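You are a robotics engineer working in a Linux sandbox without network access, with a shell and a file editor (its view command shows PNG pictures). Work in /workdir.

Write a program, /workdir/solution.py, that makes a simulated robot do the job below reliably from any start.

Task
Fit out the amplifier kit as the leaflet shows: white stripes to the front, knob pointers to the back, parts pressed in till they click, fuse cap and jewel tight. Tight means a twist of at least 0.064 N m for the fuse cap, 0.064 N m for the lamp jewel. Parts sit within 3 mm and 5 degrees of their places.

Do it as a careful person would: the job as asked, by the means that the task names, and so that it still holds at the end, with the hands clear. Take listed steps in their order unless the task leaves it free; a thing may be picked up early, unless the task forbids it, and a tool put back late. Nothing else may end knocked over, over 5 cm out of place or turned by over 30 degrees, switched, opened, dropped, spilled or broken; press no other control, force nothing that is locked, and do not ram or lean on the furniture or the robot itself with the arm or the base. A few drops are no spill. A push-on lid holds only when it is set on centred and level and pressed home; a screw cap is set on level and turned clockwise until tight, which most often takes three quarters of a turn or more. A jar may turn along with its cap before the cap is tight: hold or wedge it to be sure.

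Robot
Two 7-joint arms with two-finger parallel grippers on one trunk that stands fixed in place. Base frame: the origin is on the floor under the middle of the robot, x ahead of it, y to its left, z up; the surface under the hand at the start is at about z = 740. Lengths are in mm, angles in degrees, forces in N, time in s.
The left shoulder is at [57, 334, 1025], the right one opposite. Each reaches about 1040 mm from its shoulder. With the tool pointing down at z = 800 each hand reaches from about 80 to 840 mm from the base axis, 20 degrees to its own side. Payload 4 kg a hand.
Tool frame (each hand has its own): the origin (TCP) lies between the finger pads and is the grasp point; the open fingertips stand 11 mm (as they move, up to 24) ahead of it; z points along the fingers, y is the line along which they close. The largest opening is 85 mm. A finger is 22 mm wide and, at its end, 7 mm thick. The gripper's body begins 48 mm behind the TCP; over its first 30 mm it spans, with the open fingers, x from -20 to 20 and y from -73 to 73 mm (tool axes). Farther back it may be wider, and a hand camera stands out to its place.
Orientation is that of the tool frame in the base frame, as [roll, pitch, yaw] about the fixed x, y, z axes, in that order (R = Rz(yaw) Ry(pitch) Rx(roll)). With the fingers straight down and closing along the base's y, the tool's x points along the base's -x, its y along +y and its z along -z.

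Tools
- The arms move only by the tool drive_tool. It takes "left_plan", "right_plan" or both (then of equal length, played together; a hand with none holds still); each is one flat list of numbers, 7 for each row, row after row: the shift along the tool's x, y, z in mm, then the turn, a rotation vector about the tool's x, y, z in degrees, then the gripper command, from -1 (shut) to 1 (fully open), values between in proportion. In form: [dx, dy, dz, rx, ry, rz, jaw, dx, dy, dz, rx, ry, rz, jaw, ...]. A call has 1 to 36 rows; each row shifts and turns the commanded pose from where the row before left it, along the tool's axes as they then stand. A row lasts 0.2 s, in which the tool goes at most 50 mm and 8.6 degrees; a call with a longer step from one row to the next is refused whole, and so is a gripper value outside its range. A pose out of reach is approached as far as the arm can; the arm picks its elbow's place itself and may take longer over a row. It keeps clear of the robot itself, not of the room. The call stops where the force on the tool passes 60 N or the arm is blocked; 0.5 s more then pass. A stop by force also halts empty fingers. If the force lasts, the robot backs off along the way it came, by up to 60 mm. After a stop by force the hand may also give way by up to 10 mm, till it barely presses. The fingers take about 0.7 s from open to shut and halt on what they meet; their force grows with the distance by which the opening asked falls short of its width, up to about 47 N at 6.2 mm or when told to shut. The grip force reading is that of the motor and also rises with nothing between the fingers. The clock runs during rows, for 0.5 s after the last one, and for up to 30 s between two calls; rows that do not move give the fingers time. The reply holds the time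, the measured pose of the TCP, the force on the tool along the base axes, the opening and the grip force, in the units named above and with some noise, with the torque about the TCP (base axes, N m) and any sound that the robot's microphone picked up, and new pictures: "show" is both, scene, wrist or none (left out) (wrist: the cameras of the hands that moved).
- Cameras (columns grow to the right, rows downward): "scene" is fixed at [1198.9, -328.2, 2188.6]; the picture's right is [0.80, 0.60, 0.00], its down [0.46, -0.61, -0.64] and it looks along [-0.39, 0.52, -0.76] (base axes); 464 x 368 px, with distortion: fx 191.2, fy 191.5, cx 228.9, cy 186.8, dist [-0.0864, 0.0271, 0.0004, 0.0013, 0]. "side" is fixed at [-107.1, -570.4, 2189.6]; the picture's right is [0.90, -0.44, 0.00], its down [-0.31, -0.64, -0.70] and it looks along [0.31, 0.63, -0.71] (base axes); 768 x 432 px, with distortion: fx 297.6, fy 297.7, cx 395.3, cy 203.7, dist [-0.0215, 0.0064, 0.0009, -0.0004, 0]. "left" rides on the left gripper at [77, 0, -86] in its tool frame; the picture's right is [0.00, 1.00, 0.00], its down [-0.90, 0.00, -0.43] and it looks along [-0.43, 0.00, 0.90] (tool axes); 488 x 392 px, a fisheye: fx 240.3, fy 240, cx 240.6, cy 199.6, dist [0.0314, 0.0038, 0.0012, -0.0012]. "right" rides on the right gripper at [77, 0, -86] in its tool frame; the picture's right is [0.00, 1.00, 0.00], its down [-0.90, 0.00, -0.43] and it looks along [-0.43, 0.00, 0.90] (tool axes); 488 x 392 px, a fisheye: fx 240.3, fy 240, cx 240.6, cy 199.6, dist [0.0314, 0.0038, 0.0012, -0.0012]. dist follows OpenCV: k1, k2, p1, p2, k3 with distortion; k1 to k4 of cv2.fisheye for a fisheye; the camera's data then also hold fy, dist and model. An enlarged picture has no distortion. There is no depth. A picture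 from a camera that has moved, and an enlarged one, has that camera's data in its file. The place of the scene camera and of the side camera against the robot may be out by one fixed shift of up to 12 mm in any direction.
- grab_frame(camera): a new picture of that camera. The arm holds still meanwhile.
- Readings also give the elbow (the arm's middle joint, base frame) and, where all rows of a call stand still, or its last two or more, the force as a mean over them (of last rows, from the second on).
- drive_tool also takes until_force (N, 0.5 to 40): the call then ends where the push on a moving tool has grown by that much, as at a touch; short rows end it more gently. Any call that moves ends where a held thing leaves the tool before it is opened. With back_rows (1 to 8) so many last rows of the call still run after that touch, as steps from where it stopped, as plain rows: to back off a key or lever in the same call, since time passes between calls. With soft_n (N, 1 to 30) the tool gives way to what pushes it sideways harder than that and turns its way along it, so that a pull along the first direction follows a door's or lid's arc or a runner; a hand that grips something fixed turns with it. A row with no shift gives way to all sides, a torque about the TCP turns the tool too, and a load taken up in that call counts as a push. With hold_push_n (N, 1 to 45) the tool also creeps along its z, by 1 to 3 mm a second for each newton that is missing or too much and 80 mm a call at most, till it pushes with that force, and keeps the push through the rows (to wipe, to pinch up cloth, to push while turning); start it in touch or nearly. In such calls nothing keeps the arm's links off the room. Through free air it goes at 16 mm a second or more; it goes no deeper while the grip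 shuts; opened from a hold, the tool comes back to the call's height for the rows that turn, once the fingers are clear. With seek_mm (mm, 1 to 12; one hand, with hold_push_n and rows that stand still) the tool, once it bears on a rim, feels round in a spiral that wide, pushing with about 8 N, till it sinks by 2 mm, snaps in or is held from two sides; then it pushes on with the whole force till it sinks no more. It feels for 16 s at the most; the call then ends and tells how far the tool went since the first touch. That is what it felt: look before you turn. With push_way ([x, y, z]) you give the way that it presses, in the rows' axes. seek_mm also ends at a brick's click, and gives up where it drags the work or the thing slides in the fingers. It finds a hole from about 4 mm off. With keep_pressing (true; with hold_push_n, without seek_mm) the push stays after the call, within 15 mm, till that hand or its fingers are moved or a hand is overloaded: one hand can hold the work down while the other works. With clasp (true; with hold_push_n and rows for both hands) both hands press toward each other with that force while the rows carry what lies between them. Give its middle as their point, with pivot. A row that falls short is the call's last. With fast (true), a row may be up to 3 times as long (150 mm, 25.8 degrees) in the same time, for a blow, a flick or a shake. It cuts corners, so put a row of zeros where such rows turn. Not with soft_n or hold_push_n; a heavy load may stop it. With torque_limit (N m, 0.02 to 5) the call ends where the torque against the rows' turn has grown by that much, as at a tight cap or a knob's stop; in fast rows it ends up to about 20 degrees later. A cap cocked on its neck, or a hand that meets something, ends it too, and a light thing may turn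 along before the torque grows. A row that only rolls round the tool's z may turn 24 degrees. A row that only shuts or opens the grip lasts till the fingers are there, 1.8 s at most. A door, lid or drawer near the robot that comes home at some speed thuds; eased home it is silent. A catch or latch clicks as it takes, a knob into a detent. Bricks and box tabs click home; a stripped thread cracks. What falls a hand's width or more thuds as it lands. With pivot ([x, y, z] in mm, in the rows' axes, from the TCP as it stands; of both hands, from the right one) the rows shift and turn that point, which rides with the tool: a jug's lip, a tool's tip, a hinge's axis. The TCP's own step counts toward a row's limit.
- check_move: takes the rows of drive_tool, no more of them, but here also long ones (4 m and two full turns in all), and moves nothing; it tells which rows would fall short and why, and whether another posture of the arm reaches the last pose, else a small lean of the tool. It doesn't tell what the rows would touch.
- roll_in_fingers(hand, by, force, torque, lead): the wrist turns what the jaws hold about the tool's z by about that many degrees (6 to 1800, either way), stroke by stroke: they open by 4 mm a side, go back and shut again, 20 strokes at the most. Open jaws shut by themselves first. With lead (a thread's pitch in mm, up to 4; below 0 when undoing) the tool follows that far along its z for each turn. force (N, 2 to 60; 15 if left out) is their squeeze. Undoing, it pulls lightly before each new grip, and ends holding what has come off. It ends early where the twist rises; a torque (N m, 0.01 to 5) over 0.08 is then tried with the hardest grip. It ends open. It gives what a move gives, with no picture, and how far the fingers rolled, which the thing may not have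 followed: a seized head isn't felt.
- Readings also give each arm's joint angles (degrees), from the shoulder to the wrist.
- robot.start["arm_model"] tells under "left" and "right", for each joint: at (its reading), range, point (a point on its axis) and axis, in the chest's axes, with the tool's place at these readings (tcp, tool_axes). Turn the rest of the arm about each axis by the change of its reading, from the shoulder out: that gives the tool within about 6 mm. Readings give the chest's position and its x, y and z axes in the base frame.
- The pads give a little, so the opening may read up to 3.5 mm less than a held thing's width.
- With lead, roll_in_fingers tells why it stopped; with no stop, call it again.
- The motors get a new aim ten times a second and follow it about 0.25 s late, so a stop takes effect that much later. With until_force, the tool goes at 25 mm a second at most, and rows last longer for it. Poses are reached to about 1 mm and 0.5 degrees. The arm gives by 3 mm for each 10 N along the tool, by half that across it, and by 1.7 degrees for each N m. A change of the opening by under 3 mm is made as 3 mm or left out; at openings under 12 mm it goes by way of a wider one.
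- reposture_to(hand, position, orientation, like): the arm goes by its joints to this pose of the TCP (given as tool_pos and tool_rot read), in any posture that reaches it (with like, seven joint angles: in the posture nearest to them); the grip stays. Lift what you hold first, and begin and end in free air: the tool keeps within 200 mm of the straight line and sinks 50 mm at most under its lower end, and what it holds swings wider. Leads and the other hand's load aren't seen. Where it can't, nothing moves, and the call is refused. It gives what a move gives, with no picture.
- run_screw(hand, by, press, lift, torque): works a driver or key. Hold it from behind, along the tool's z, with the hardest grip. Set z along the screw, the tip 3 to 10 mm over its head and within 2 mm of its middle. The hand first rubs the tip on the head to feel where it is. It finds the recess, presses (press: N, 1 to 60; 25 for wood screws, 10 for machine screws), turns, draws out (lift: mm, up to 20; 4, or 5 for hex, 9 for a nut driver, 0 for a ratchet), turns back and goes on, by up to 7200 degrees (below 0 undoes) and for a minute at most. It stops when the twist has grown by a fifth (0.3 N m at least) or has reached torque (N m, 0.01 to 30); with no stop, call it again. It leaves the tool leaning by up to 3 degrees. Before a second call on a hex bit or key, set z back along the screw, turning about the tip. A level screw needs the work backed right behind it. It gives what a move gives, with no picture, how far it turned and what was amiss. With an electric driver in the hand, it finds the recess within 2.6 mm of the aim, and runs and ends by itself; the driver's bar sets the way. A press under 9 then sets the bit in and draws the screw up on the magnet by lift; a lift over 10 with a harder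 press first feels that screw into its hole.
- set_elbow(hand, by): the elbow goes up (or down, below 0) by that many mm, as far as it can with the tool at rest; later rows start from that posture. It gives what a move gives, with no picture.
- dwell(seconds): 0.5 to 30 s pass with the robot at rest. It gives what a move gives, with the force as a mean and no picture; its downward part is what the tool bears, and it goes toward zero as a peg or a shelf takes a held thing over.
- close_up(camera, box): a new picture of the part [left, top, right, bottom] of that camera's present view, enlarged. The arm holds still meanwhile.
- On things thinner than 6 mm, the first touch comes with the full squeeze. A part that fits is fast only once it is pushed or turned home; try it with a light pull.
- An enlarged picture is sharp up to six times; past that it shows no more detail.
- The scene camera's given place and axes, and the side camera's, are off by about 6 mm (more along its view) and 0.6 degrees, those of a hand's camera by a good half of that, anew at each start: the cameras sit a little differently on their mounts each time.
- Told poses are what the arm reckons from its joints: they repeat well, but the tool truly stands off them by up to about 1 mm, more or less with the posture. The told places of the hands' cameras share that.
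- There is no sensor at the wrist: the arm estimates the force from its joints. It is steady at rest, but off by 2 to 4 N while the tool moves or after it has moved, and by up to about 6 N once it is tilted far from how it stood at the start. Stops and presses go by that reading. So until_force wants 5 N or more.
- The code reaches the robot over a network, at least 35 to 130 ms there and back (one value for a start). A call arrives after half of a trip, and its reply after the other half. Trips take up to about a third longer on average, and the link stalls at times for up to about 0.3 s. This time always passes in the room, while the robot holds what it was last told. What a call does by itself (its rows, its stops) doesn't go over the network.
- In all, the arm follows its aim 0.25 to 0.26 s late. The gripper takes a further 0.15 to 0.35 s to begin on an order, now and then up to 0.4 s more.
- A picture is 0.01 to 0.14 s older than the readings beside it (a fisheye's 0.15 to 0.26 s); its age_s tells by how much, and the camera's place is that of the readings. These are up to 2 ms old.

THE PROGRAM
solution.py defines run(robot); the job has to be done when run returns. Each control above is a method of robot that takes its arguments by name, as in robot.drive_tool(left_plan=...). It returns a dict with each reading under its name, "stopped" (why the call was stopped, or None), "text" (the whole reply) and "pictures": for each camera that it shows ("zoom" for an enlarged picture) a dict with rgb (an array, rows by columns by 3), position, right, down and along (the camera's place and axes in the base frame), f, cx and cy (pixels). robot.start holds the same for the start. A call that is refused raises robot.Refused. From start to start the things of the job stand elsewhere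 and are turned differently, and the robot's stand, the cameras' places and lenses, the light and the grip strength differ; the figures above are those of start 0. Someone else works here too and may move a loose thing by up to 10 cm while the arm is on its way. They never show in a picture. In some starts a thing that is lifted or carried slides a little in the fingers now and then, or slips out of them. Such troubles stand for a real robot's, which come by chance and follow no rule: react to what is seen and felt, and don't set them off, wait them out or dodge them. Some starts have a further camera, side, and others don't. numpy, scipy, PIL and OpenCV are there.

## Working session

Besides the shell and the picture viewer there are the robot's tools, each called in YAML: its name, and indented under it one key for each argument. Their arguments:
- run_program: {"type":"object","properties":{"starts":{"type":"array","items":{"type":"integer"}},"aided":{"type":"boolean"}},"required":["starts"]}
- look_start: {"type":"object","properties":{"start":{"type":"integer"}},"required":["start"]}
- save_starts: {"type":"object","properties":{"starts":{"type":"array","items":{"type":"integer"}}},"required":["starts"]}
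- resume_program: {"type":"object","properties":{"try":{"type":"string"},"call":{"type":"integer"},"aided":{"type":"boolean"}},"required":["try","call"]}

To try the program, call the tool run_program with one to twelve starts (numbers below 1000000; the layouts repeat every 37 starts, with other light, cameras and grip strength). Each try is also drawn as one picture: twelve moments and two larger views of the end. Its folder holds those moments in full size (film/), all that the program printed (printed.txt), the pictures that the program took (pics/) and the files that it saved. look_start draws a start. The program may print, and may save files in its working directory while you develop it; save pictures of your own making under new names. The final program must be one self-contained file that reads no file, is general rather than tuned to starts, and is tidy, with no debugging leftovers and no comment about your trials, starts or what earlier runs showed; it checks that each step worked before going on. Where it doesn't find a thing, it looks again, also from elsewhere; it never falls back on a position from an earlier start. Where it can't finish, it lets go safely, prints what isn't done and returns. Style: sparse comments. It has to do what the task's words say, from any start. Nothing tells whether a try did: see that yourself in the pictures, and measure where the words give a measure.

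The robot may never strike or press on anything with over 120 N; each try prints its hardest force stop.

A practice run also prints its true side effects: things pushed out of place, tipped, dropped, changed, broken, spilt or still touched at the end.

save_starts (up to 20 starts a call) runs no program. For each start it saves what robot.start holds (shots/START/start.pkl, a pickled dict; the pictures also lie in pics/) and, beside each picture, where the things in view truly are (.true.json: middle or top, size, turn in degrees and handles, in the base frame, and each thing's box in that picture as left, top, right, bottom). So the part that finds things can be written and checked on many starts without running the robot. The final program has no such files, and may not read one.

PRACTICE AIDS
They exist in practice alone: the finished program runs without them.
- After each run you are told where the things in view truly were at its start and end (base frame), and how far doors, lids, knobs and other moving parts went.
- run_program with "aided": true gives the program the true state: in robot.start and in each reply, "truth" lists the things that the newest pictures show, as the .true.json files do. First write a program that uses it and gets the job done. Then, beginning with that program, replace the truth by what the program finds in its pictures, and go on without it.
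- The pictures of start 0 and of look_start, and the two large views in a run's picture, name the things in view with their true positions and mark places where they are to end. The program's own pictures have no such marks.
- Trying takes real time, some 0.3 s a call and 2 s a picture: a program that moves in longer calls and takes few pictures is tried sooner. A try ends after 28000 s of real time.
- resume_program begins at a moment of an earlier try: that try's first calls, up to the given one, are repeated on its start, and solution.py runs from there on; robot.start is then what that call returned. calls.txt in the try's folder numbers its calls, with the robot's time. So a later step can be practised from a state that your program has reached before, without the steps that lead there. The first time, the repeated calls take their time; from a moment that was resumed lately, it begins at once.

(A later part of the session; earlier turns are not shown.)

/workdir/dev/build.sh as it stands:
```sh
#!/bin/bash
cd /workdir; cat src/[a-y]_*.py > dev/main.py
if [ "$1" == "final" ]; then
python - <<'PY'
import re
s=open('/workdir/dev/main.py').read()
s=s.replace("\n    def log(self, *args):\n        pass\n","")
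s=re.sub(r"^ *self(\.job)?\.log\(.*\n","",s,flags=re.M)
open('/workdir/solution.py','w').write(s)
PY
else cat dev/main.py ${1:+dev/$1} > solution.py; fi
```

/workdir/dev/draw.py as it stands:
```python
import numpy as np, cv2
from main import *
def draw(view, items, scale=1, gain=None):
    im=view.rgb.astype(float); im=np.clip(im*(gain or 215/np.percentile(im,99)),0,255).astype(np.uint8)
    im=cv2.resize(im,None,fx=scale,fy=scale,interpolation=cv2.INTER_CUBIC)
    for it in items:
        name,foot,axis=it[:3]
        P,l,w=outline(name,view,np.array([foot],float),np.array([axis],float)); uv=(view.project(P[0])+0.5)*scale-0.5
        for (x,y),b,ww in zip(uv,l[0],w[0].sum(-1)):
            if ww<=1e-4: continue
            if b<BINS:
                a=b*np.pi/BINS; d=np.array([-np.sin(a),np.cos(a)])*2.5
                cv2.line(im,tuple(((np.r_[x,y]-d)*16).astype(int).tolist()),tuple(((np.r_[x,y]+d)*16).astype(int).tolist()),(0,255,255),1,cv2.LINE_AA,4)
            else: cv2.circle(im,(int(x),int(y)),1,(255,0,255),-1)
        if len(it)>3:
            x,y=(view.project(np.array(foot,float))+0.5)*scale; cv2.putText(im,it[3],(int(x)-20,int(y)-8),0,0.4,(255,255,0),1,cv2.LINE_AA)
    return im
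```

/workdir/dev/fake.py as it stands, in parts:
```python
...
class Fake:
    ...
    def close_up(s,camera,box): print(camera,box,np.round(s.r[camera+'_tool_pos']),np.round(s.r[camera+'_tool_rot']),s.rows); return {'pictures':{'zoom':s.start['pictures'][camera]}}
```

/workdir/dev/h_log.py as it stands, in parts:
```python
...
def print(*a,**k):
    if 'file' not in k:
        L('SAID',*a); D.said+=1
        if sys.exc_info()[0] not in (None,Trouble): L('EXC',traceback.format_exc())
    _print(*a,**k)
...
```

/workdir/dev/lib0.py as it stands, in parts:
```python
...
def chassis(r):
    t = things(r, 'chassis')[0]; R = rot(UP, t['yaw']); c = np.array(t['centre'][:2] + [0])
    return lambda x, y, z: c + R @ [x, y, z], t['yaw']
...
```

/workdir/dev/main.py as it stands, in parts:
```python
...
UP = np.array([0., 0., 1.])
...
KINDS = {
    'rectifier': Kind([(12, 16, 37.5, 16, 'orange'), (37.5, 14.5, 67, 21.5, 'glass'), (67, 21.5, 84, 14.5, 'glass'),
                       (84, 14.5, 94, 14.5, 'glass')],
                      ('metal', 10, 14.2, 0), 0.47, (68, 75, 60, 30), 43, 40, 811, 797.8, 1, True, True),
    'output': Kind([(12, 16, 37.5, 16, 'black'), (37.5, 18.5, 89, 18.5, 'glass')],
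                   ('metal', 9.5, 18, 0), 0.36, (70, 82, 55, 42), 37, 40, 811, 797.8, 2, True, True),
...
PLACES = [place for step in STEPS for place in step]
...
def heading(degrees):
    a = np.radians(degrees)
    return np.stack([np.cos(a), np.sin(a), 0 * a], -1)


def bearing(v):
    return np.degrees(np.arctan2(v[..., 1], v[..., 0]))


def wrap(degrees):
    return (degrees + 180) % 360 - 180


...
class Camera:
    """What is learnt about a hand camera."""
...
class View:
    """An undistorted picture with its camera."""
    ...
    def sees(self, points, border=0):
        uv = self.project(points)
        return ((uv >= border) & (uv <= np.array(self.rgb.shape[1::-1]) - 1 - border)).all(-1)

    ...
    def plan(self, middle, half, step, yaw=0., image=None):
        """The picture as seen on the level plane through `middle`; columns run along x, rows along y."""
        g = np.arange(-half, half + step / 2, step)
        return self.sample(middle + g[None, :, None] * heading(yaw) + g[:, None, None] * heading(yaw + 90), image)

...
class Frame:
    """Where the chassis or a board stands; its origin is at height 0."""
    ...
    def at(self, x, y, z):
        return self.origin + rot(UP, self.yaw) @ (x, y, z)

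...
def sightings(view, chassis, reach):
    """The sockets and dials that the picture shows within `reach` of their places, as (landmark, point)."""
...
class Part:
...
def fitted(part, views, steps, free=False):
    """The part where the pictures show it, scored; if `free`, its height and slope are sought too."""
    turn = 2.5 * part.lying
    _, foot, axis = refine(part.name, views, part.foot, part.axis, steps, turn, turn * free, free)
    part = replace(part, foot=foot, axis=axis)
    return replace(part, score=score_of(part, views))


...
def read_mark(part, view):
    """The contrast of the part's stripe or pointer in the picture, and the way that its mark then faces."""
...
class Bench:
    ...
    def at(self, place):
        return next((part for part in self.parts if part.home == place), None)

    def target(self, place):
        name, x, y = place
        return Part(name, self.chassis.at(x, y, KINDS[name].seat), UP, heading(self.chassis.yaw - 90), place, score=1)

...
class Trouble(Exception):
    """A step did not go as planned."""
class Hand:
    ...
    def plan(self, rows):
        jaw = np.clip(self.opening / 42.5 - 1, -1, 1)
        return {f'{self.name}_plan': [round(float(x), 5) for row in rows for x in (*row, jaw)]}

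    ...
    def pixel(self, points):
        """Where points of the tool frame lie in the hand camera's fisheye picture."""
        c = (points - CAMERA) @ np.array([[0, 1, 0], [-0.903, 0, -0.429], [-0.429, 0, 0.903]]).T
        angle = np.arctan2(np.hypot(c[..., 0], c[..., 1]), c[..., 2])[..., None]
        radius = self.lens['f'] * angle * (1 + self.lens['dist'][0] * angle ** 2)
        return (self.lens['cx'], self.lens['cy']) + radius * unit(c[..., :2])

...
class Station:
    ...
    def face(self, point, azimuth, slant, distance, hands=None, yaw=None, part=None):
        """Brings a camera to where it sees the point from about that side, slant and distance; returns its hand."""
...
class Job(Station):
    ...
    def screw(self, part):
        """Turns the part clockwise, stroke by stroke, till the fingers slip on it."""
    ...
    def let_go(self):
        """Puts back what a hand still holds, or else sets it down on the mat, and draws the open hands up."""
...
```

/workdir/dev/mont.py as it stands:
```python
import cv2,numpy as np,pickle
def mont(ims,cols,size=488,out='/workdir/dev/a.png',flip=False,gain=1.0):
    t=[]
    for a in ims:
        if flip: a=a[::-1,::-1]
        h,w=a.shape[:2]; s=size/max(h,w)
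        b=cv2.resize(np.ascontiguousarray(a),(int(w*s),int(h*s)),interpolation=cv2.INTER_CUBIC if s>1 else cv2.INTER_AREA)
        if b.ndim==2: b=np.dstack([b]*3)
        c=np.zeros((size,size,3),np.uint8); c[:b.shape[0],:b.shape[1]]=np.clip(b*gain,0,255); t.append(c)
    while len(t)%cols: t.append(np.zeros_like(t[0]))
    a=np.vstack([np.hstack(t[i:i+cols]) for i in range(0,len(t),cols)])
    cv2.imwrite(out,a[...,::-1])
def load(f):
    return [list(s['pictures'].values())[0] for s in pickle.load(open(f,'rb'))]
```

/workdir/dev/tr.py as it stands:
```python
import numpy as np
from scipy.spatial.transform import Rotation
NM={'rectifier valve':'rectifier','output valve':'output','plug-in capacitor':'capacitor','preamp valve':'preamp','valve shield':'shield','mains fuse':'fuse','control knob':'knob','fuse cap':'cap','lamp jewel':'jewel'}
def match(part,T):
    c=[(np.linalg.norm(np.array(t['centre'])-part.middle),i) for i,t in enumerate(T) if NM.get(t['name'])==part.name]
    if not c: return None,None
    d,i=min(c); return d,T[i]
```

View /workdir/runs/048_start27262/film.png

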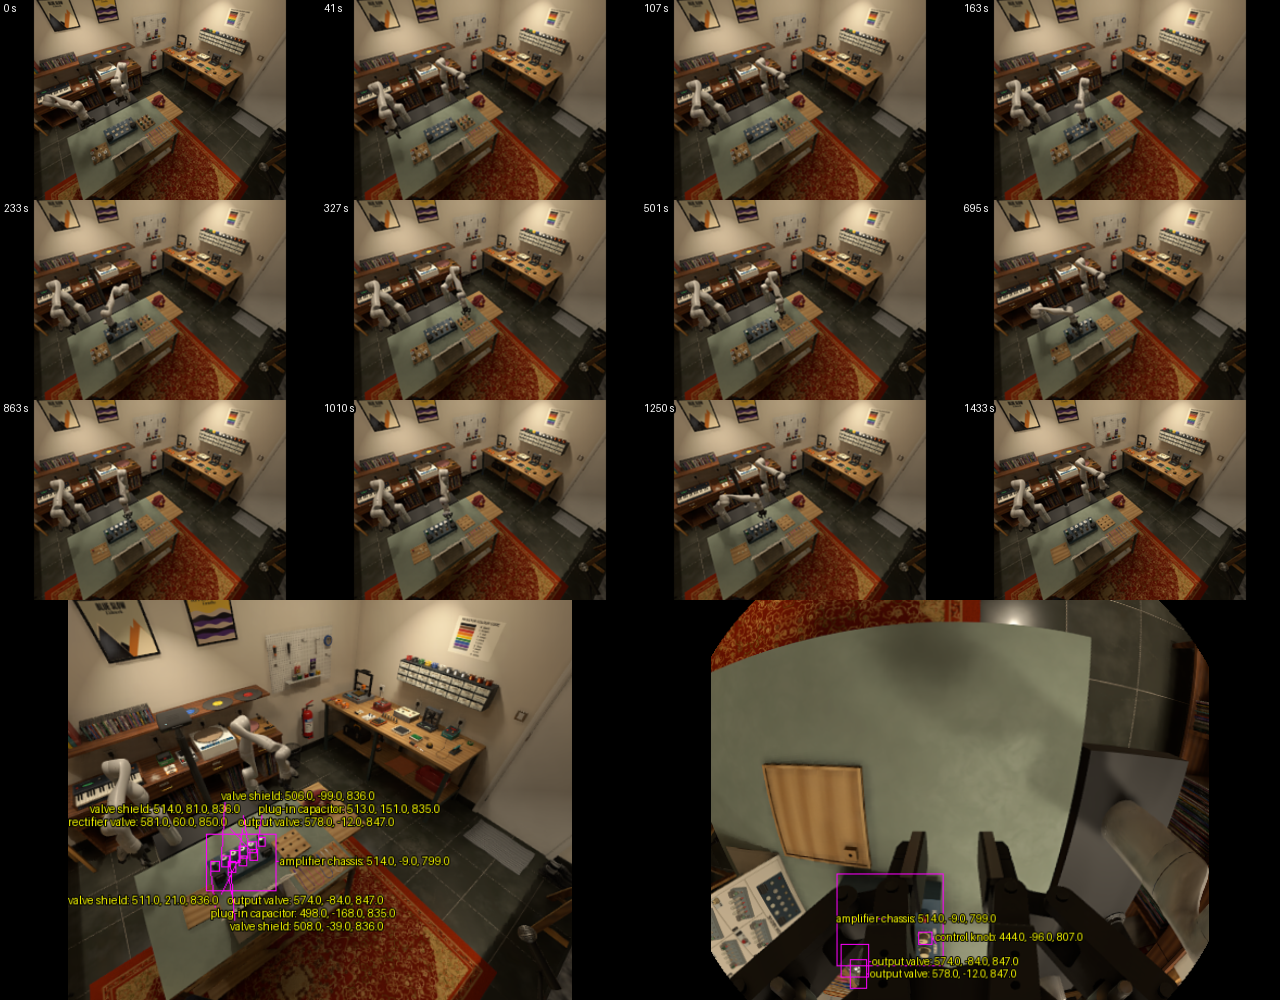

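```bash
cd /workdir; cat > dev/check.py <<'E'
"""python check.py RUN start:x,y,yaw ...  -> plan views of cap, knobs, jewel from the latest pictures, and measures"""
from ev import *
rows=[]
for arg in sys.argv[2:]:
    s,pose=arg.split(':'); x,y,yaw=map(float,pose.split(',')); ch=Frame(np.array([x,y,0]),yaw)
    d=f'/workdir/runs/{sys.argv[1]}_start{s}/pics/'
    V=[]
    for f in sorted(glob.glob(d+'*_zoom.json'),key=lambda f:-int(f.split('/')[-1].split('_')[0]))[:40]:
        pic={k:(np.array(v) if isinstance(v,list) else v) for k,v in json.load(open(f)).items()}
        pic['rgb']=np.array(Image.open(f[:-4]+'png').convert('RGB')); V.append(View(pic,Camera()))
    tiles=[]; out=[]
    for name,px,py in [PLACES[-6]]+PLACES[-4:]+[PLACES[-5]]:
        k=KINDS[name]; t=Part(name,ch.at(px,py,k.seat),UP,heading(yaw-90))
        c=[v for v in V if v.sees(t.top+k.radius*1.3*heading(np.arange(0.,360,45))).all()]
        if name=='knob': c=[v for v in c if v.f/np.linalg.norm(v.eye-t.top)>3][:1] or c[:1]
        fits=[(fitted(t,[v],(1.5,0.8,0.4,0.2)),v) for v in c[:5]]
        if not fits: tiles.append(np.zeros((161,161,3),np.uint8)); out.append('unseen'); continue
        fit,v=next((f for f in fits if f[0].score>0.55),max(fits,key=lambda f:f[0].score))
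        im=v.plan(fit.top,24,0.3,yaw)[::-1].astype(float); im=np.clip(im*170/np.percentile(im,97),0,255).astype(np.uint8).copy()
        txt=f'{np.linalg.norm(fit.foot-t.foot):.1f}mm'
        if name=='knob':
            con,m=read_mark(fit,v); txt+=f'/{wrap(bearing(m)-yaw+90):+.1f}d'; im[:25,80]=(255,255,0)
        out.append(f'{name[0]} {txt} s{fit.score:.1f}'); tiles.append(im)
    print(s,' | '.join(out)); rows.append(np.hstack(tiles))
if len(rows)%2: rows.append(0*rows[0])
a=np.vstack([np.hstack([rows[i],np.full((161,12,3),255,np.uint8),rows[i+1]]) for i in range(0,len(rows),2)])
Image.fromarray(cv2.resize(a,None,fx=0.7,fy=0.7,interpolation=cv2.INTER_AREA)).save('/workdir/dev/a.png')
E
cd dev; python check.py 048 73324:584,28,-178 27262:514,-9,-93 12515:571,-104,-20 14738:617,36,94 35523:558,-122,-79 44162:508,-152,176 24399:546,-9,-90 32431:617,-47,-24
```

```text
73324 c 5.0mm s0.7 | k 4.2mm/+0.5d s1.1 | k 4.2mm/+0.4d s1.0 | k 4.0mm/-0.2d s0.9 | k 3.6mm/+1.0d s0.9 | j 1.8mm s0.6
27262 c 3.1mm s0.8 | k 2.5mm/+0.5d s0.8 | k 2.4mm/-0.5d s0.9 | k 2.1mm/-0.4d s0.8 | k 2.1mm/-0.5d s0.9 | j 0.6mm s0.6
12515 c 5.1mm s1.0 | k 4.6mm/+0.0d s0.7 | k 5.3mm/-1.1d s0.9 | k 6.0mm/-3.2d s0.9 | k 5.9mm/-0.5d s0.8 | j 6.2mm s0.6
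14738 c 1.5mm s0.6 | k 2.8mm/+0.2d s0.8 | k 2.2mm/+0.5d s0.7 | k 3.1mm/-1.2d s0.8 | k 5.2mm/-2.0d s0.9 | j 4.7mm s0.6
35523 c 3.7mm s0.6 | k 0.6mm/+0.4d s0.9 | k 0.4mm/+1.3d s0.9 | k 0.2mm/+0.3d s0.9 | k 0.5mm/+0.4d s0.9 | j 4.2mm s0.7
44162 c 3.0mm s0.7 | k 2.4mm/-0.5d s0.9 | k 3.2mm/-1.0d s0.8 | k 3.1mm/-0.2d s0.8 | k 3.1mm/+0.2d s0.9 | j 7.5mm s0.6
24399 c 1.3mm s0.6 | k 1.6mm/+0.0d s1.0 | k 2.2mm/-0.9d s0.9 | k 2.4mm/-0.1d s0.9 | k 2.3mm/-0.4d s0.9 | j 1.4mm s0.6
32431 c 1.4mm s0.6 | k 3.5mm/+1.2d s0.9 | k 3.8mm/-0.6d s0.8 | k 3.3mm/-1.6d s0.7 | k 3.6mm/-1.9d s0.7 | j 4.9mm s1.0
```

View /workdir/dev/a.png

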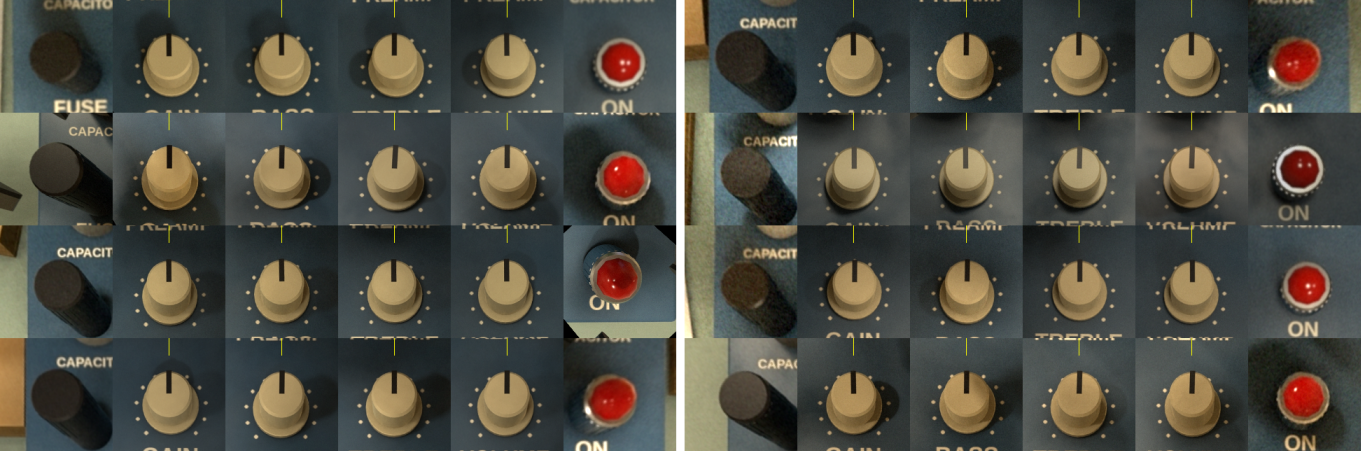

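```bash
cd /workdir; cat runs/048_start35523/pics/$(ls runs/048_start35523/pics | grep zoom.json | head -1) | tr -d '\n ' | cut -c1-400; echo; python - <<'E'
s=open('dev/check.py').read()
s=s.replace("[:40]:","[:60]:")
s=s.replace("V.append(View(pic,Camera()))\n","""V.append(View(pic,Camera()))
    # the two cameras are told apart by nothing in the file: correct each picture by its own landmarks
    def local(v,p):
        seen=sightings(v,ch,9)
        if not seen: return None
        m=np.array([q-ch.at(*l) for l,q in seen]); w=np.array([1/(20+np.linalg.norm(q-p))**2 for _,q in seen])
        return w@m/w.sum()
""")
s=s.replace("""        fit,v=next((f for f in fits if f[0].score>0.55),max(fits,key=lambda f:f[0].score))
""","""        fit,v=next((f for f in fits if f[0].score>0.5 and local(f[1],t.foot) is not None),None) or next((f for f in fits if f[0].score>0.55),max(fits,key=lambda f:f[0].score))
        off=local(v,t.foot)
""")
s=s.replace("""txt=f'{np.linalg.norm(fit.foot-t.foot):.1f}mm'""","""txt=f'{np.linalg.norm(fit.foot-t.foot-(0 if off is None else off)):.1f}'+('raw' if off is None else '')""")
s=s.replace("""out.append(f'{name[0]} {txt} s{fit.score:.1f}')""","""out.append(f'{name[0]} {txt}'+(f' s{fit.score:.1f}' if fit.score<0.5 else ''))""")
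open('dev/check.py','w').write(s)
E
cd dev; python check.py 048 73324:584,28,-178 27262:514,-9,-93 12515:571,-104,-20 14738:617,36,94 35523:558,-122,-79 44162:508,-152,176 24399:546,-9,-90 32431:617,-47,-24
python - <<'E'
from ev import *
d='/workdir/runs/048_start35523/pics/'; ch=Frame(np.array([558.,-122,0]),-79.); ims=[]
for f in sorted(glob.glob(d+'*_zoom.json'),key=lambda f:-int(f.split('/')[-1].split('_')[0]))[:22]:
    ims.append(np.array(Image.open(f[:-4]+'png').convert('RGB')))
ims=ims[::-1]; ims.append(np.array(Image.open('/workdir/runs/048_start35523/film.png').convert('RGB'))[600:,700:1220])
mont(ims,8,170,gain=1.5)
E
```

```text
{"position":[448.7,496.8,1096.3],"right":[0.875,0.4807,0.0586],"down":[0.4543,-0.8567,0.2446],"along":[0.1678,-0.1874,-0.9678],"f":311.0,"cx":244.0,"cy":386.8,"age_s":0.183}

73324 c 3.3 | k 4.2raw/+0.5d | k 4.2raw/+0.4d | k 4.0raw/-0.2d | k 3.6raw/+1.0d | j 2.3
27262 c 2.1 | k 2.5raw/+0.5d | k 2.4raw/-0.5d | k 2.1raw/-0.4d | k 2.1raw/-0.5d | j 1.5
12515 c 0.4 | k 4.6raw/+0.0d | k 5.3raw/-1.1d | k 6.0raw/-3.2d | k 5.9raw/-0.5d | j 6.2raw
14738 c 4.9 | k 2.8raw/+0.2d | k 2.2raw/+0.5d | k 3.1raw/-1.2d | k 5.2raw/-2.0d | j 4.7raw
35523 c 3.3 | k 0.6raw/+0.4d | k 0.4raw/+1.3d | k 0.2raw/+0.3d | k 0.5raw/+0.4d | j 4.2raw
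44162 c 7.2 | k 2.4raw/-0.5d | k 3.2raw/-1.0d | k 3.1raw/-0.2d | k 3.1raw/+0.2d | j 7.5raw
24399 c 1.8 | k 1.6raw/+0.0d | k 2.2raw/-0.9d | k 2.4raw/-0.1d | k 2.3raw/-0.4d | j 2.9
32431 c 1.9 | k 3.5raw/+1.2d | k 3.8raw/-0.6d | k 3.3raw/-1.6d | k 3.6raw/-1.9d | j 4.9raw
```

View /workdir/dev/a.png

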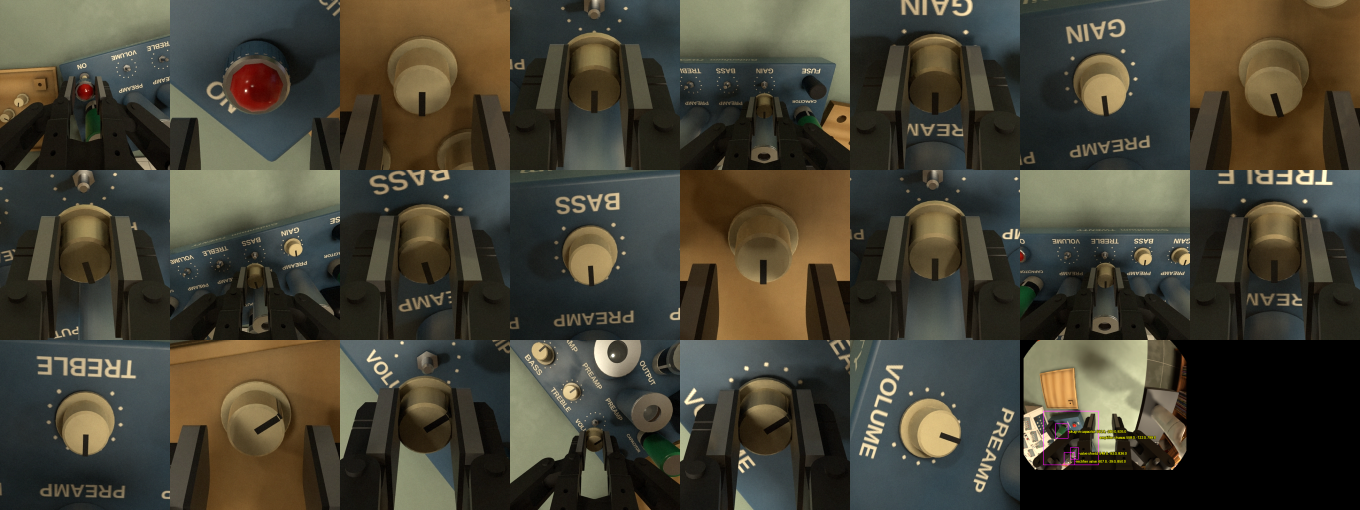

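run_program:
  starts: [49208,22446,71378,15795,69237,64775,70824,59063]
  aided: false

```text
start 49208: the program ran to its end; ended at 1542 s after 865 calls; force stops 0; side effects: none; picture: runs/049_start49208/film.png
truly, at the start (base frame, mm): amplifier chassis middle [631.0, -77.0, 799.0], turned -90.0 degrees; output valve middle [776.0, 331.0, 795.0], turned -70.0 degrees; output valve middle [776.0, 199.0, 795.0], turned -125.0 degrees; rectifier valve middle [776.0, 265.0, 797.0], turned -40.0 degrees; plug-in capacitor middle [667.0, 426.0, 757.0], turned -90.0 degrees; plug-in capacitor middle [710.0, 199.0, 782.0], turned -60.0 degrees; preamp valve middle [710.0, 265.0, 781.0], turned -140.0 degrees; preamp valve middle [596.0, 377.0, 754.0], turned 152.0 degrees; preamp valve middle [644.0, 265.0, 781.0], turned -50.0 degrees; preamp valve middle [644.0, 199.0, 781.0], turned -115.0 degrees; valve shield middle [783.0, -346.0, 786.0], turned -95.0 degrees; valve shield middle [778.0, -412.0, 786.0], turned -95.0 degrees; valve shield middle [772.0, -478.0, 786.0], turned -95.0 degrees; valve shield middle [706.0, -472.0, 786.0], turned -95.0 degrees; control knob middle [720.0, -337.0, 755.0], turned -70.0 degrees; control knob middle [726.0, -379.0, 755.0], turned -135.0 degrees
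truly, at the end (base frame, mm): amplifier chassis middle [631.0, -77.0, 799.0], turned -90.0 degrees; output valve middle [695.0, -77.0, 847.0], turned -90.0 degrees; output valve middle [695.0, -149.0, 847.0], turned -92.0 degrees; rectifier valve middle [694.0, -5.0, 850.0], turned -89.0 degrees; plug-in capacitor middle [623.0, -237.0, 835.0], turned -89.0 degrees; plug-in capacitor middle [622.0, 83.0, 835.0], turned -90.0 degrees; preamp valve middle [627.0, -47.0, 834.0], turned -89.0 degrees; preamp valve middle [627.0, -167.0, 834.0], turned -90.0 degrees; preamp valve middle [626.0, 13.0, 834.0], turned -89.0 degrees; preamp valve middle [627.0, -107.0, 834.0], turned -91.0 degrees; valve shield middle [627.0, -47.0, 836.0], turned 80.0 degrees; valve shield middle [627.0, -107.0, 836.0], turned 82.0 degrees; valve shield middle [627.0, -167.0, 836.0], turned 63.0 degrees; valve shield middle [626.0, 13.0, 836.0], turned 85.0 degrees; control knob middle [565.0, -167.0, 807.0], turned -90.0 degrees; control knob middle [565.0, -47.0, 807.0], turned -91.0 degrees
preamp: its mark is not to be seen

start 22446: the program ran to its end; ended at 1534 s after 842 calls; force stops 0; side effects: none; picture: runs/049_start22446/film.png
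truly, at the start (base frame, mm): amplifier chassis middle [547.0, 82.0, 799.0], turned -102.0 degrees; mains fuse middle [556.0, -199.0, 762.0], turned -86.0 degrees; output valve middle [676.0, 481.0, 795.0], turned -70.0 degrees; output valve middle [676.0, 349.0, 795.0], turned -125.0 degrees; rectifier valve middle [676.0, 415.0, 797.0], turned -40.0 degrees; plug-in capacitor middle [610.0, 481.0, 782.0], turned -105.0 degrees; plug-in capacitor middle [610.0, 349.0, 782.0], turned -60.0 degrees; preamp valve middle [610.0, 415.0, 781.0], turned -140.0 degrees; preamp valve middle [501.0, 529.0, 754.0], turned 100.0 degrees; preamp valve middle [544.0, 415.0, 781.0], turned -50.0 degrees; preamp valve middle [544.0, 349.0, 781.0], turned -115.0 degrees; valve shield middle [687.0, -189.0, 786.0], turned -86.0 degrees; valve shield middle [692.0, -255.0, 786.0], turned -86.0 degrees; valve shield middle [697.0, -321.0, 786.0], turned -86.0 degrees; valve shield middle [631.0, -326.0, 786.0], turned -86.0 degrees; control knob middle [623.0, -190.0, 755.0], turned -61.0 degrees
truly, at the end (base frame, mm): amplifier chassis middle [547.0, 82.0, 799.0], turned -102.0 degrees; mains fuse middle [513.0, 254.0, 812.0], turned 133.0 degrees; output valve middle [610.0, 68.0, 847.0], turned -103.0 degrees; output valve middle [594.0, -2.0, 847.0], turned -102.0 degrees; rectifier valve middle [625.0, 139.0, 850.0], turned -103.0 degrees; plug-in capacitor middle [505.0, -73.0, 835.0], turned -102.0 degrees; plug-in capacitor middle [573.0, 240.0, 835.0], turned -102.0 degrees; preamp valve middle [549.0, 112.0, 834.0], turned -103.0 degrees; preamp valve middle [524.0, -5.0, 834.0], turned -103.0 degrees; preamp valve middle [562.0, 171.0, 834.0], turned -103.0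 degrees; preamp valve middle [537.0, 53.0, 834.0], turned -104.0 degrees; valve shield middle [549.0, 112.0, 836.0], turned 82.0 degrees; valve shield middle [562.0, 171.0, 836.0], turned 138.0 degrees; valve shield middle [524.0, -5.0, 836.0], turned 82.0 degrees; valve shield middle [537.0, 53.0, 836.0], turned 83.0 degrees; control knob middle [463.0, 8.0, 807.0], turned -103.0 degrees

start 71378: the program ran to its end; ended at 1259 s after 748 calls; force stops 0; side effects: none; picture: runs/049_start71378/film.png
truly, at the start (base frame, mm): amplifier chassis middle [514.0, -20.0, 799.0], turned -17.0 degrees; output valve middle [675.0, 379.0, 795.0], turned -77.0 degrees; output valve middle [659.0, 248.0, 795.0], turned -132.0 degrees; rectifier valve middle [667.0, 313.0, 797.0], turned -47.0 degrees; plug-in capacitor middle [609.0, 387.0, 782.0], turned -112.0 degrees; plug-in capacitor middle [593.0, 256.0, 782.0], turned -67.0 degrees; preamp valve middle [601.0, 321.0, 781.0], turned -147.0 degrees; preamp valve middle [544.0, 395.0, 781.0], turned -87.0 degrees; preamp valve middle [536.0, 329.0, 781.0], turned -57.0 degrees; preamp valve middle [528.0, 264.0, 781.0], turned -122.0 degrees; valve shield middle [713.0, -294.0, 786.0], turned -90.0 degrees; valve shield middle [712.0, -359.0, 786.0], turned -90.0 degrees; valve shield middle [712.0, -425.0, 786.0], turned -90.0 degrees; valve shield middle [646.0, -425.0, 786.0], turned -90.0 degrees; control knob middle [649.0, -289.0, 755.0], turned -65.0 degrees; control knob middle [658.0, -331.0, 755.0], turned -130.0 degrees
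truly, at the end (base frame, mm): amplifier chassis middle [514.0, -20.0, 799.0], turned -17.0 degrees; output valve middle [602.0, 20.0, 847.0], turned -17.0 degrees; output valve middle [533.0, 41.0, 847.0], turned -18.0 degrees; rectifier valve middle [464.0, 62.0, 850.0], turned -17.0 degrees; plug-in capacitor middle [665.0, -75.0, 835.0], turned -18.0 degrees; plug-in capacitor middle [359.0, 19.0, 835.0], turned -17.0 degrees; preamp valve middle [427.0, 3.0, 834.0], turned -17.0 degrees; preamp valve middle [542.0, -33.0, 834.0], turned -18.0 degrees; preamp valve middle [484.0, -15.0, 834.0], turned -17.0 degrees; preamp valve middle [599.0, -50.0, 834.0], turned -18.0 degrees; valve shield middle [542.0, -33.0, 836.0], turned 162.0 degrees; valve shield middle [484.0, -15.0, 836.0], turned 162.0 degrees; valve shield middle [599.0, -50.0, 836.0], turned 162.0 degrees; valve shield middle [427.0, 3.0, 836.0], turned 162.0 degrees; control knob middle [581.0, -110.0, 807.0], turned -16.0 degrees; control knob middle [466.0, -74.0, 807.0], turned -16.0 degrees

start 15795: the program ran to its end; ended at 1309 s after 755 calls; force stops 0; side effects: none; picture: runs/049_start15795/film.png
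truly, at the start (base frame, mm): amplifier chassis middle [571.0, -79.0, 799.0], turned -94.0 degrees; mains fuse middle [544.0, -339.0, 762.0], turned -90.0 degrees; output valve middle [665.0, 332.0, 795.0], turned -75.0 degrees; output valve middle [654.0, 201.0, 795.0], turned -130.0 degrees; rectifier valve middle [659.0, 266.0, 797.0], turned -45.0 degrees; plug-in capacitor middle [599.0, 338.0, 782.0], turned -110.0 degrees; plug-in capacitor middle [588.0, 206.0, 782.0], turned -65.0 degrees; preamp valve middle [594.0, 272.0, 781.0], turned -145.0 degrees; preamp valve middle [534.0, 344.0, 781.0], turned -85.0 degrees; preamp valve middle [528.0, 278.0, 781.0], turned -55.0 degrees; preamp valve middle [522.0, 212.0, 781.0], turned -120.0 degrees; valve shield middle [676.0, -339.0, 786.0], turned -90.0 degrees; valve shield middle [676.0, -405.0, 786.0], turned -90.0 degrees; valve shield middle [679.0, -479.0, 786.0], turned 70.0 degrees; valve shield middle [610.0, -471.0, 786.0], turned -90.0 degrees; control knob middle [612.0, -335.0, 755.0], turned -65.0 degrees
truly, at the end (base frame, mm): amplifier chassis middle [571.0, -79.0, 799.0], turned -94.0 degrees; mains fuse middle [512.0, 88.0, 812.0], turned 117.0 degrees; output valve middle [635.0, -83.0, 847.0], turned -94.0 degrees; output valve middle [630.0, -155.0, 847.0], turned -94.0 degrees; rectifier valve middle [640.0, -11.0, 850.0], turned -94.0 degrees; plug-in capacitor middle [553.0, -238.0, 835.0], turned -95.0 degrees; plug-in capacitor middle [574.0, 81.0, 835.0], turned -94.0 degrees; preamp valve middle [565.0, -108.0, 834.0], turned -94.0 degrees; preamp valve middle [569.0, -49.0, 834.0], turned -93.0 degrees; preamp valve middle [573.0, 11.0, 834.0], turned -94.0 degrees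; preamp valve middle [561.0, -168.0, 834.0], turned -94.0 degrees; valve shield middle [573.0, 11.0, 836.0], turned 122.0 degrees; valve shield middle [569.0, -49.0, 836.0], turned 89.0 degrees; valve shield middle [561.0, -168.0, 836.0], turned -117.0 degrees; valve shield middle [565.0, -108.0, 836.0], turned 88.0 degrees; control knob middle [499.0, -164.0, 807.0], turned -94.0 degrees

start 69237: the program ran to its end; ended at 1543 s after 850 calls; force stops 0; side effects: none; picture: runs/049_start69237/film.png
truly, at the start (base frame, mm): amplifier chassis middle [620.0, 5.0, 799.0], turned -6.0 degrees; output valve middle [782.0, 419.0, 795.0], turned -78.0 degrees; output valve middle [764.0, 289.0, 795.0], turned -133.0 degrees; rectifier valve middle [773.0, 354.0, 797.0], turned -48.0 degrees; plug-in capacitor middle [717.0, 428.0, 782.0], turned -113.0 degrees; plug-in capacitor middle [699.0, 298.0, 782.0], turned -68.0 degrees; preamp valve middle [708.0, 363.0, 781.0], turned -148.0 degrees; preamp valve middle [652.0, 437.0, 781.0], turned -88.0 degrees; preamp valve middle [643.0, 372.0, 781.0], turned -58.0 degrees; preamp valve middle [634.0, 307.0, 781.0], turned -123.0 degrees; valve shield middle [761.0, -209.0, 786.0], turned -80.0 degrees; valve shield middle [772.0, -274.0, 786.0], turned -80.0 degrees; valve shield middle [784.0, -338.0, 786.0], turned -80.0 degrees; valve shield middle [719.0, -350.0, 786.0], turned -80.0 degrees; control knob middle [697.0, -216.0, 755.0], turned -55.0 degrees; control knob middle [714.0, -256.0, 755.0], turned -120.0 degrees
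truly, at the end (base frame, mm): amplifier chassis middle [620.0, 5.0, 799.0], turned -6.0 degrees; output valve middle [627.0, 68.0, 847.0], turned -6.0 degrees; output valve middle [698.0, 61.0, 847.0], turned -8.0 degrees; rectifier valve middle [555.0, 76.0, 850.0], turned -5.0 degrees; plug-in capacitor middle [460.0, 13.0, 835.0], turned -6.0 degrees; plug-in capacitor middle [779.0, -19.0, 835.0], turned -6.0 degrees; preamp valve middle [530.0, 10.0, 834.0], turned -6.0 degrees; preamp valve middle [650.0, -2.0, 834.0], turned -7.0 degrees; preamp valve middle [590.0, 4.0, 834.0], turned -6.0 degrees; preamp valve middle [709.0, -8.0, 834.0], turned -5.0 degrees; valve shield middle [590.0, 4.0, 836.0], turned 59.0 degrees; valve shield middle [650.0, -2.0, 836.0], turned -86.0 degrees; valve shield middle [709.0, -8.0, 836.0], turned -80.0 degrees; valve shield middle [530.0, 10.0, 836.0], turned -174.0 degrees; control knob middle [703.0, -70.0, 807.0], turned -6.0 degrees; control knob middle [643.0, -64.0, 807.0], turned -6.0 degrees
jewel: the right hand was stopped: stopped in row 6 (right hand): the held thing left the tool; the commanded pose is now the measured one

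start 64775: the program ran to its end; ended at 1562 s after 873 calls; force stops 0; side effects: none; picture: runs/049_start64775/film.png
truly, at the start (base frame, mm): amplifier chassis middle [560.0, -78.0, 799.0], turned -96.0 degrees; mains fuse middle [607.0, -347.0, 762.0], turned -92.0 degrees; output valve middle [726.0, 331.0, 795.0], turned -70.0 degrees; output valve middle [742.0, 146.0, 758.0], turned 85.0 degrees; rectifier valve middle [726.0, 265.0, 797.0], turned -40.0 degrees; plug-in capacitor middle [660.0, 331.0, 782.0], turned -105.0 degrees; plug-in capacitor middle [660.0, 199.0, 782.0], turned -60.0 degrees; preamp valve middle [660.0, 265.0, 781.0], turned -140.0 degrees; preamp valve middle [594.0, 331.0, 781.0], turned -80.0 degrees; preamp valve middle [658.0, 419.0, 754.0], turned 65.0 degrees; preamp valve middle [594.0, 199.0, 781.0], turned -115.0 degrees; valve shield middle [739.0, -352.0, 786.0], turned -92.0 degrees; valve shield middle [736.0, -418.0, 786.0], turned -92.0 degrees; valve shield middle [733.0, -484.0, 786.0], turned -92.0 degrees; valve shield middle [667.0, -482.0, 786.0], turned -92.0 degrees; control knob middle [675.0, -346.0, 755.0], turned -67.0 degrees
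truly, at the end (base frame, mm): amplifier chassis middle [560.0, -78.0, 799.0], turned -96.0 degrees; mains fuse middle [508.0, 90.0, 812.0], turned 133.0 degrees; output valve middle [624.0, -85.0, 847.0], turned -96.0 degrees; output valve middle [616.0, -157.0, 847.0], turned -97.0 degrees; rectifier valve middle [631.0, -13.0, 850.0], turned -96.0 degrees; plug-in capacitor middle [536.0, -237.0, 835.0], turned -96.0 degrees; plug-in capacitor middle [569.0, 82.0, 835.0], turned -96.0 degrees; preamp valve middle [559.0, -48.0, 834.0], turned -95.0 degrees; preamp valve middle [565.0, 12.0, 834.0], turned -96.0 degrees; preamp valve middle [547.0, -167.0, 834.0], turned -95.0 degrees; preamp valve middle [553.0, -108.0, 834.0], turned -96.0 degrees; valve shield middle [559.0, -48.0, 836.0], turned 87.0 degrees; valve shield middle [553.0, -108.0, 836.0], turned 87.0 degrees; valve shield middle [547.0, -167.0, 836.0], turned 88.0 degrees; valve shield middle [565.0, 12.0, 836.0], turned 80.0 degrees; control knob middle [485.0, -161.0, 807.0], turned -95.0 degrees

start 70824: the program ran to its end; ended at 1941 s after 1087 calls; force stops 0; side effects: none; picture: runs/049_start70824/film.png
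truly, at the start (base frame, mm): amplifier chassis middle [551.0, -118.0, 799.0], turned 79.0 degrees; mains fuse middle [542.0, -386.0, 762.0], turned -93.0 degrees; output valve middle [730.0, 321.0, 758.0], turned 5.0 degrees; output valve middle [676.0, 149.0, 795.0], turned -125.0 degrees; rectifier valve middle [676.0, 215.0, 797.0], turned -40.0 degrees; plug-in capacitor middle [610.0, 281.0, 782.0], turned -105.0 degrees; plug-in capacitor middle [610.0, 149.0, 782.0], turned -60.0 degrees; preamp valve middle [610.0, 215.0, 781.0], turned -140.0 degrees; preamp valve middle [544.0, 281.0, 781.0], turned -80.0 degrees; preamp valve middle [493.0, 253.0, 754.0], turned -4.0 degrees; preamp valve middle [544.0, 149.0, 781.0], turned -115.0 degrees; valve shield middle [674.0, -392.0, 786.0], turned -93.0 degrees; valve shield middle [670.0, -458.0, 786.0], turned -93.0 degrees; valve shield middle [667.0, -524.0, 786.0], turned -93.0 degrees; valve shield middle [601.0, -521.0, 786.0], turned -93.0 degrees; control knob middle [610.0, -385.0, 755.0], turned -68.0 degrees
truly, at the end (base frame, mm): amplifier chassis middle [551.0, -118.0, 799.0], turned 79.0 degrees; mains fuse middle [590.0, -290.0, 812.0], turned -98.0 degrees; output valve middle [501.0, -35.0, 847.0], turned 79.0 degrees; output valve middle [488.0, -106.0, 847.0], turned 80.0 degrees; rectifier valve middle [475.0, -177.0, 850.0], turned 79.0 degrees; plug-in capacitor middle [589.0, 38.0, 835.0], turned 79.0 degrees; plug-in capacitor middle [529.0, -276.0, 835.0], turned 80.0 degrees; preamp valve middle [560.0, -89.0, 834.0], turned 79.0 degrees; preamp valve middle [549.0, -148.0, 834.0], turned 80.0 degrees; preamp valve middle [572.0, -30.0, 834.0], turned 80.0 degrees; preamp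 valve middle [538.0, -207.0, 834.0], turned 80.0 degrees; valve shield middle [560.0, -89.0, 836.0], turned -104.0 degrees; valve shield middle [549.0, -148.0, 836.0], turned -96.0 degrees; valve shield middle [572.0, -30.0, 836.0], turned -104.0 degrees; valve shield middle [538.0, -207.0, 836.0], turned -106.0 degrees; control knob middle [633.0, -41.0, 807.0], turned 80.0 degrees
preamp: it is not where it was

start 59063: the program ran to its end; ended at 1584 s after 920 calls; force stops 0; side effects: none; picture: runs/049_start59063/film.png
truly, at the start (base frame, mm): amplifier chassis middle [519.0, 75.0, 799.0], turned 7.0 degrees; mains fuse middle [628.0, -264.0, 762.0], turned -89.0 degrees; output valve middle [725.0, 386.0, 795.0], turned -69.0 degrees; output valve middle [728.0, 254.0, 795.0], turned -124.0 degrees; rectifier valve middle [726.0, 320.0, 797.0], turned -39.0 degrees; plug-in capacitor middle [659.0, 384.0, 782.0], turned -104.0 degrees; plug-in capacitor middle [662.0, 252.0, 782.0], turned -59.0 degrees; preamp valve middle [660.0, 318.0, 781.0], turned -139.0 degrees; preamp valve middle [593.0, 383.0, 781.0], turned -79.0 degrees; preamp valve middle [594.0, 317.0, 781.0], turned -49.0 degrees; preamp valve middle [596.0, 251.0, 781.0], turned -114.0 degrees; valve shield middle [760.0, -263.0, 786.0], turned -89.0 degrees; valve shield middle [761.0, -329.0, 786.0], turned -89.0 degrees; valve shield middle [762.0, -395.0, 786.0], turned -89.0 degrees; valve shield middle [696.0, -395.0, 786.0], turned -89.0 degrees; control knob middle [696.0, -259.0, 755.0], turned -64.0 degrees
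truly, at the end (base frame, mm): amplifier chassis middle [520.0, 75.0, 799.0], turned 7.0 degrees; mains fuse middle [368.0, -14.0, 812.0], turned -98.0 degrees; output valve middle [512.0, 138.0, 847.0], turned 5.0 degrees; output valve middle [583.0, 147.0, 847.0], turned 5.0 degrees; rectifier valve middle [440.0, 129.0, 850.0], turned 7.0 degrees; plug-in capacitor middle [679.0, 86.0, 835.0], turned 6.0 degrees; plug-in capacitor middle [362.0, 47.0, 835.0], turned 6.0 degrees; preamp valve middle [550.0, 74.0, 834.0], turned 7.0 degrees; preamp valve middle [490.0, 67.0, 834.0], turned 6.0 degrees; preamp valve middle [431.0, 60.0, 834.0], turned 7.0 degrees; preamp valve middle [609.0, 81.0, 834.0], turned 6.0 degrees; valve shield middle [550.0, 74.0, 836.0], turned 57.0 degrees; valve shield middle [490.0, 67.0, 836.0], turned 78.0 degrees; valve shield middle [609.0, 81.0, 836.0], turned -31.0 degrees; valve shield middle [431.0, 60.0, 836.0], turned 177.0 degrees; control knob middle [617.0, 20.0, 807.0], turned 7.0 degrees
cap: the right hand was stopped: stopped in row 9 (right hand): the held thing left the tool; the commanded pose is now the measured one
```

```bash
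cd /workdir; cd dev; python check.py 049 49208:631,-77,-90 22446:547,82,-102 71378:514,-20,-17 15795:571,-79,-94 69237:620,5,-6 64775:560,-78,-96 70824:551,-118,79 59063:520,75,7 | sed -E 's/[0-9.]+raw\///g'
```

```text
49208 c 1.5 | k -0.6d | k -1.1d | k -0.3d | k -0.2d | j 2.7raw
22446 c 1.6 | k +0.3d | k -0.5d | k -0.5d | k -1.4d | j 2.7
71378 c 1.6 | k -0.8d | k +1.5d | k -1.1d | k +0.8d | j 5.7raw
15795 c 2.9 | k +1.3d | k -0.1d | k +0.6d | k +0.3d | j 2.8raw
69237 c 4.8 | k -0.7d | k +1.4d | k +0.5d | k +0.0d | j 4.5raw
64775 c 2.2 | k -0.7d | k -0.0d | k +0.1d | k +1.4d | j 3.2
70824 c 4.6 | k +0.8d | k +0.9d | k +0.8d | k +0.9d | j 3.3raw
59063 c 0.6 | k -2.1d | k -0.0d | k -1.0d | k +0.1d | j 3.0raw
```

View /workdir/dev/a.png

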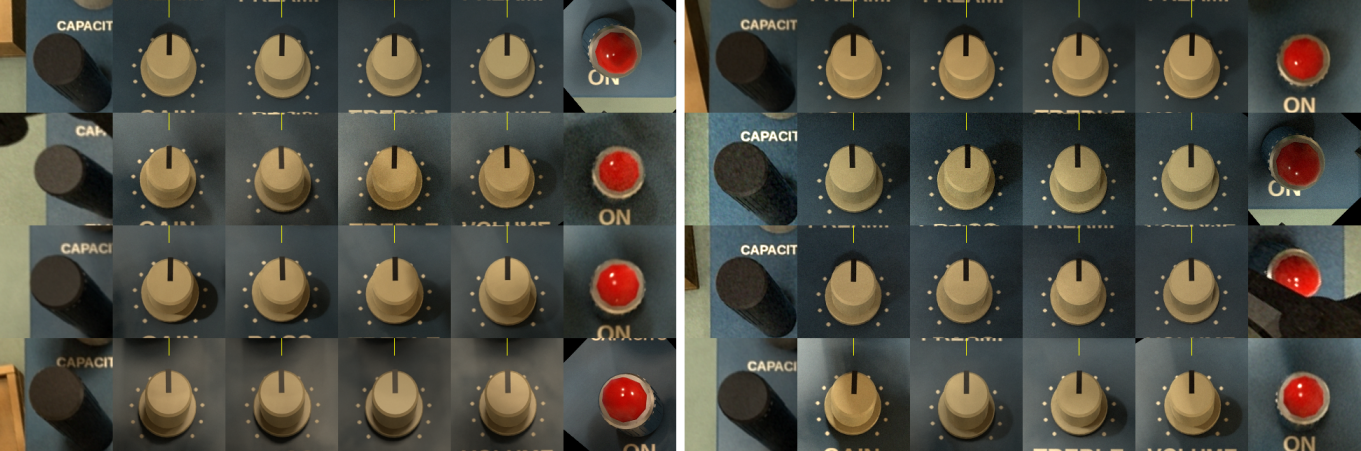

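```bash
cd /workdir; cat > dev/x_inspect.py <<'E'

np.set_printoptions(precision=1, suppress=True)
def run(robot):
    global fitted
    NM={'cap':'fuse cap','jewel':'lamp jewel','knob':'control knob','fuse':'mains fuse'}
    job=Job(robot); b=job.bench
    T=robot.grab_frame(camera='scene')['truth']
    c=next(t for t in T if 'chassis' in t['name'])
    b.chassis=Frame(np.r_[c['centre'][:2],0.],float(c['yaw']))
    b.block=b.tray=b.stand=Frame(np.array([600.,3000,0]),0.)
    b.back=820; b.parts=[b.target(p) for p in PLACES]
    seen={}
    for x in (-162,-60,60,162):
        p=b.chassis.at(x,-68,810); h=job.face(p,b.chassis.yaw-90,15,240)
        u=h.pixel((p-h.p)@h.R); r=robot.close_up(camera=h.name,box=np.clip(np.r_[u-45,u+45],0,390).astype(int).tolist())
        for t in r['truth']: seen[t['name'],tuple(t['centre'])]=t
    out=[]
    for place in PLACES[-7:]:
        g=b.target(place); ts=[t for t in seen.values() if t['name']==NM[g.name]]
        if not ts: out.append(g.name+' unlisted'); continue
        t=min(ts,key=lambda t:np.linalg.norm(t['centre']-g.middle))
        out.append(f"{g.name} {np.array(t['centre'])-g.middle} t{t['tilt']}"+(f" {wrap(t['yaw']-b.chassis.yaw):+.0f}d" if g.name=='knob' else ''))
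    print('; '.join(out))
    fitted=lambda part,*a: replace(part,score=1.)
    for place in PLACES[-6:-4]:
        torques=[]
        def log(self,*a):
            torques.append(float(a[-1]))
            if len(torques)>=8: raise Trouble('loose')
        Job.log=log
        try: job.screw(b.at(place))
        except Trouble as e: print(e)
        print(place[0],'twist',torques); job.let_go()
E
dev/build.sh x_inspect.py; tail -1 runs/049_start69237/calls.txt; tail -1 runs/049_start59063/calls.txt
```

```text
850 1543.2 s drive_tool
920 1584.3 s drive_tool
```

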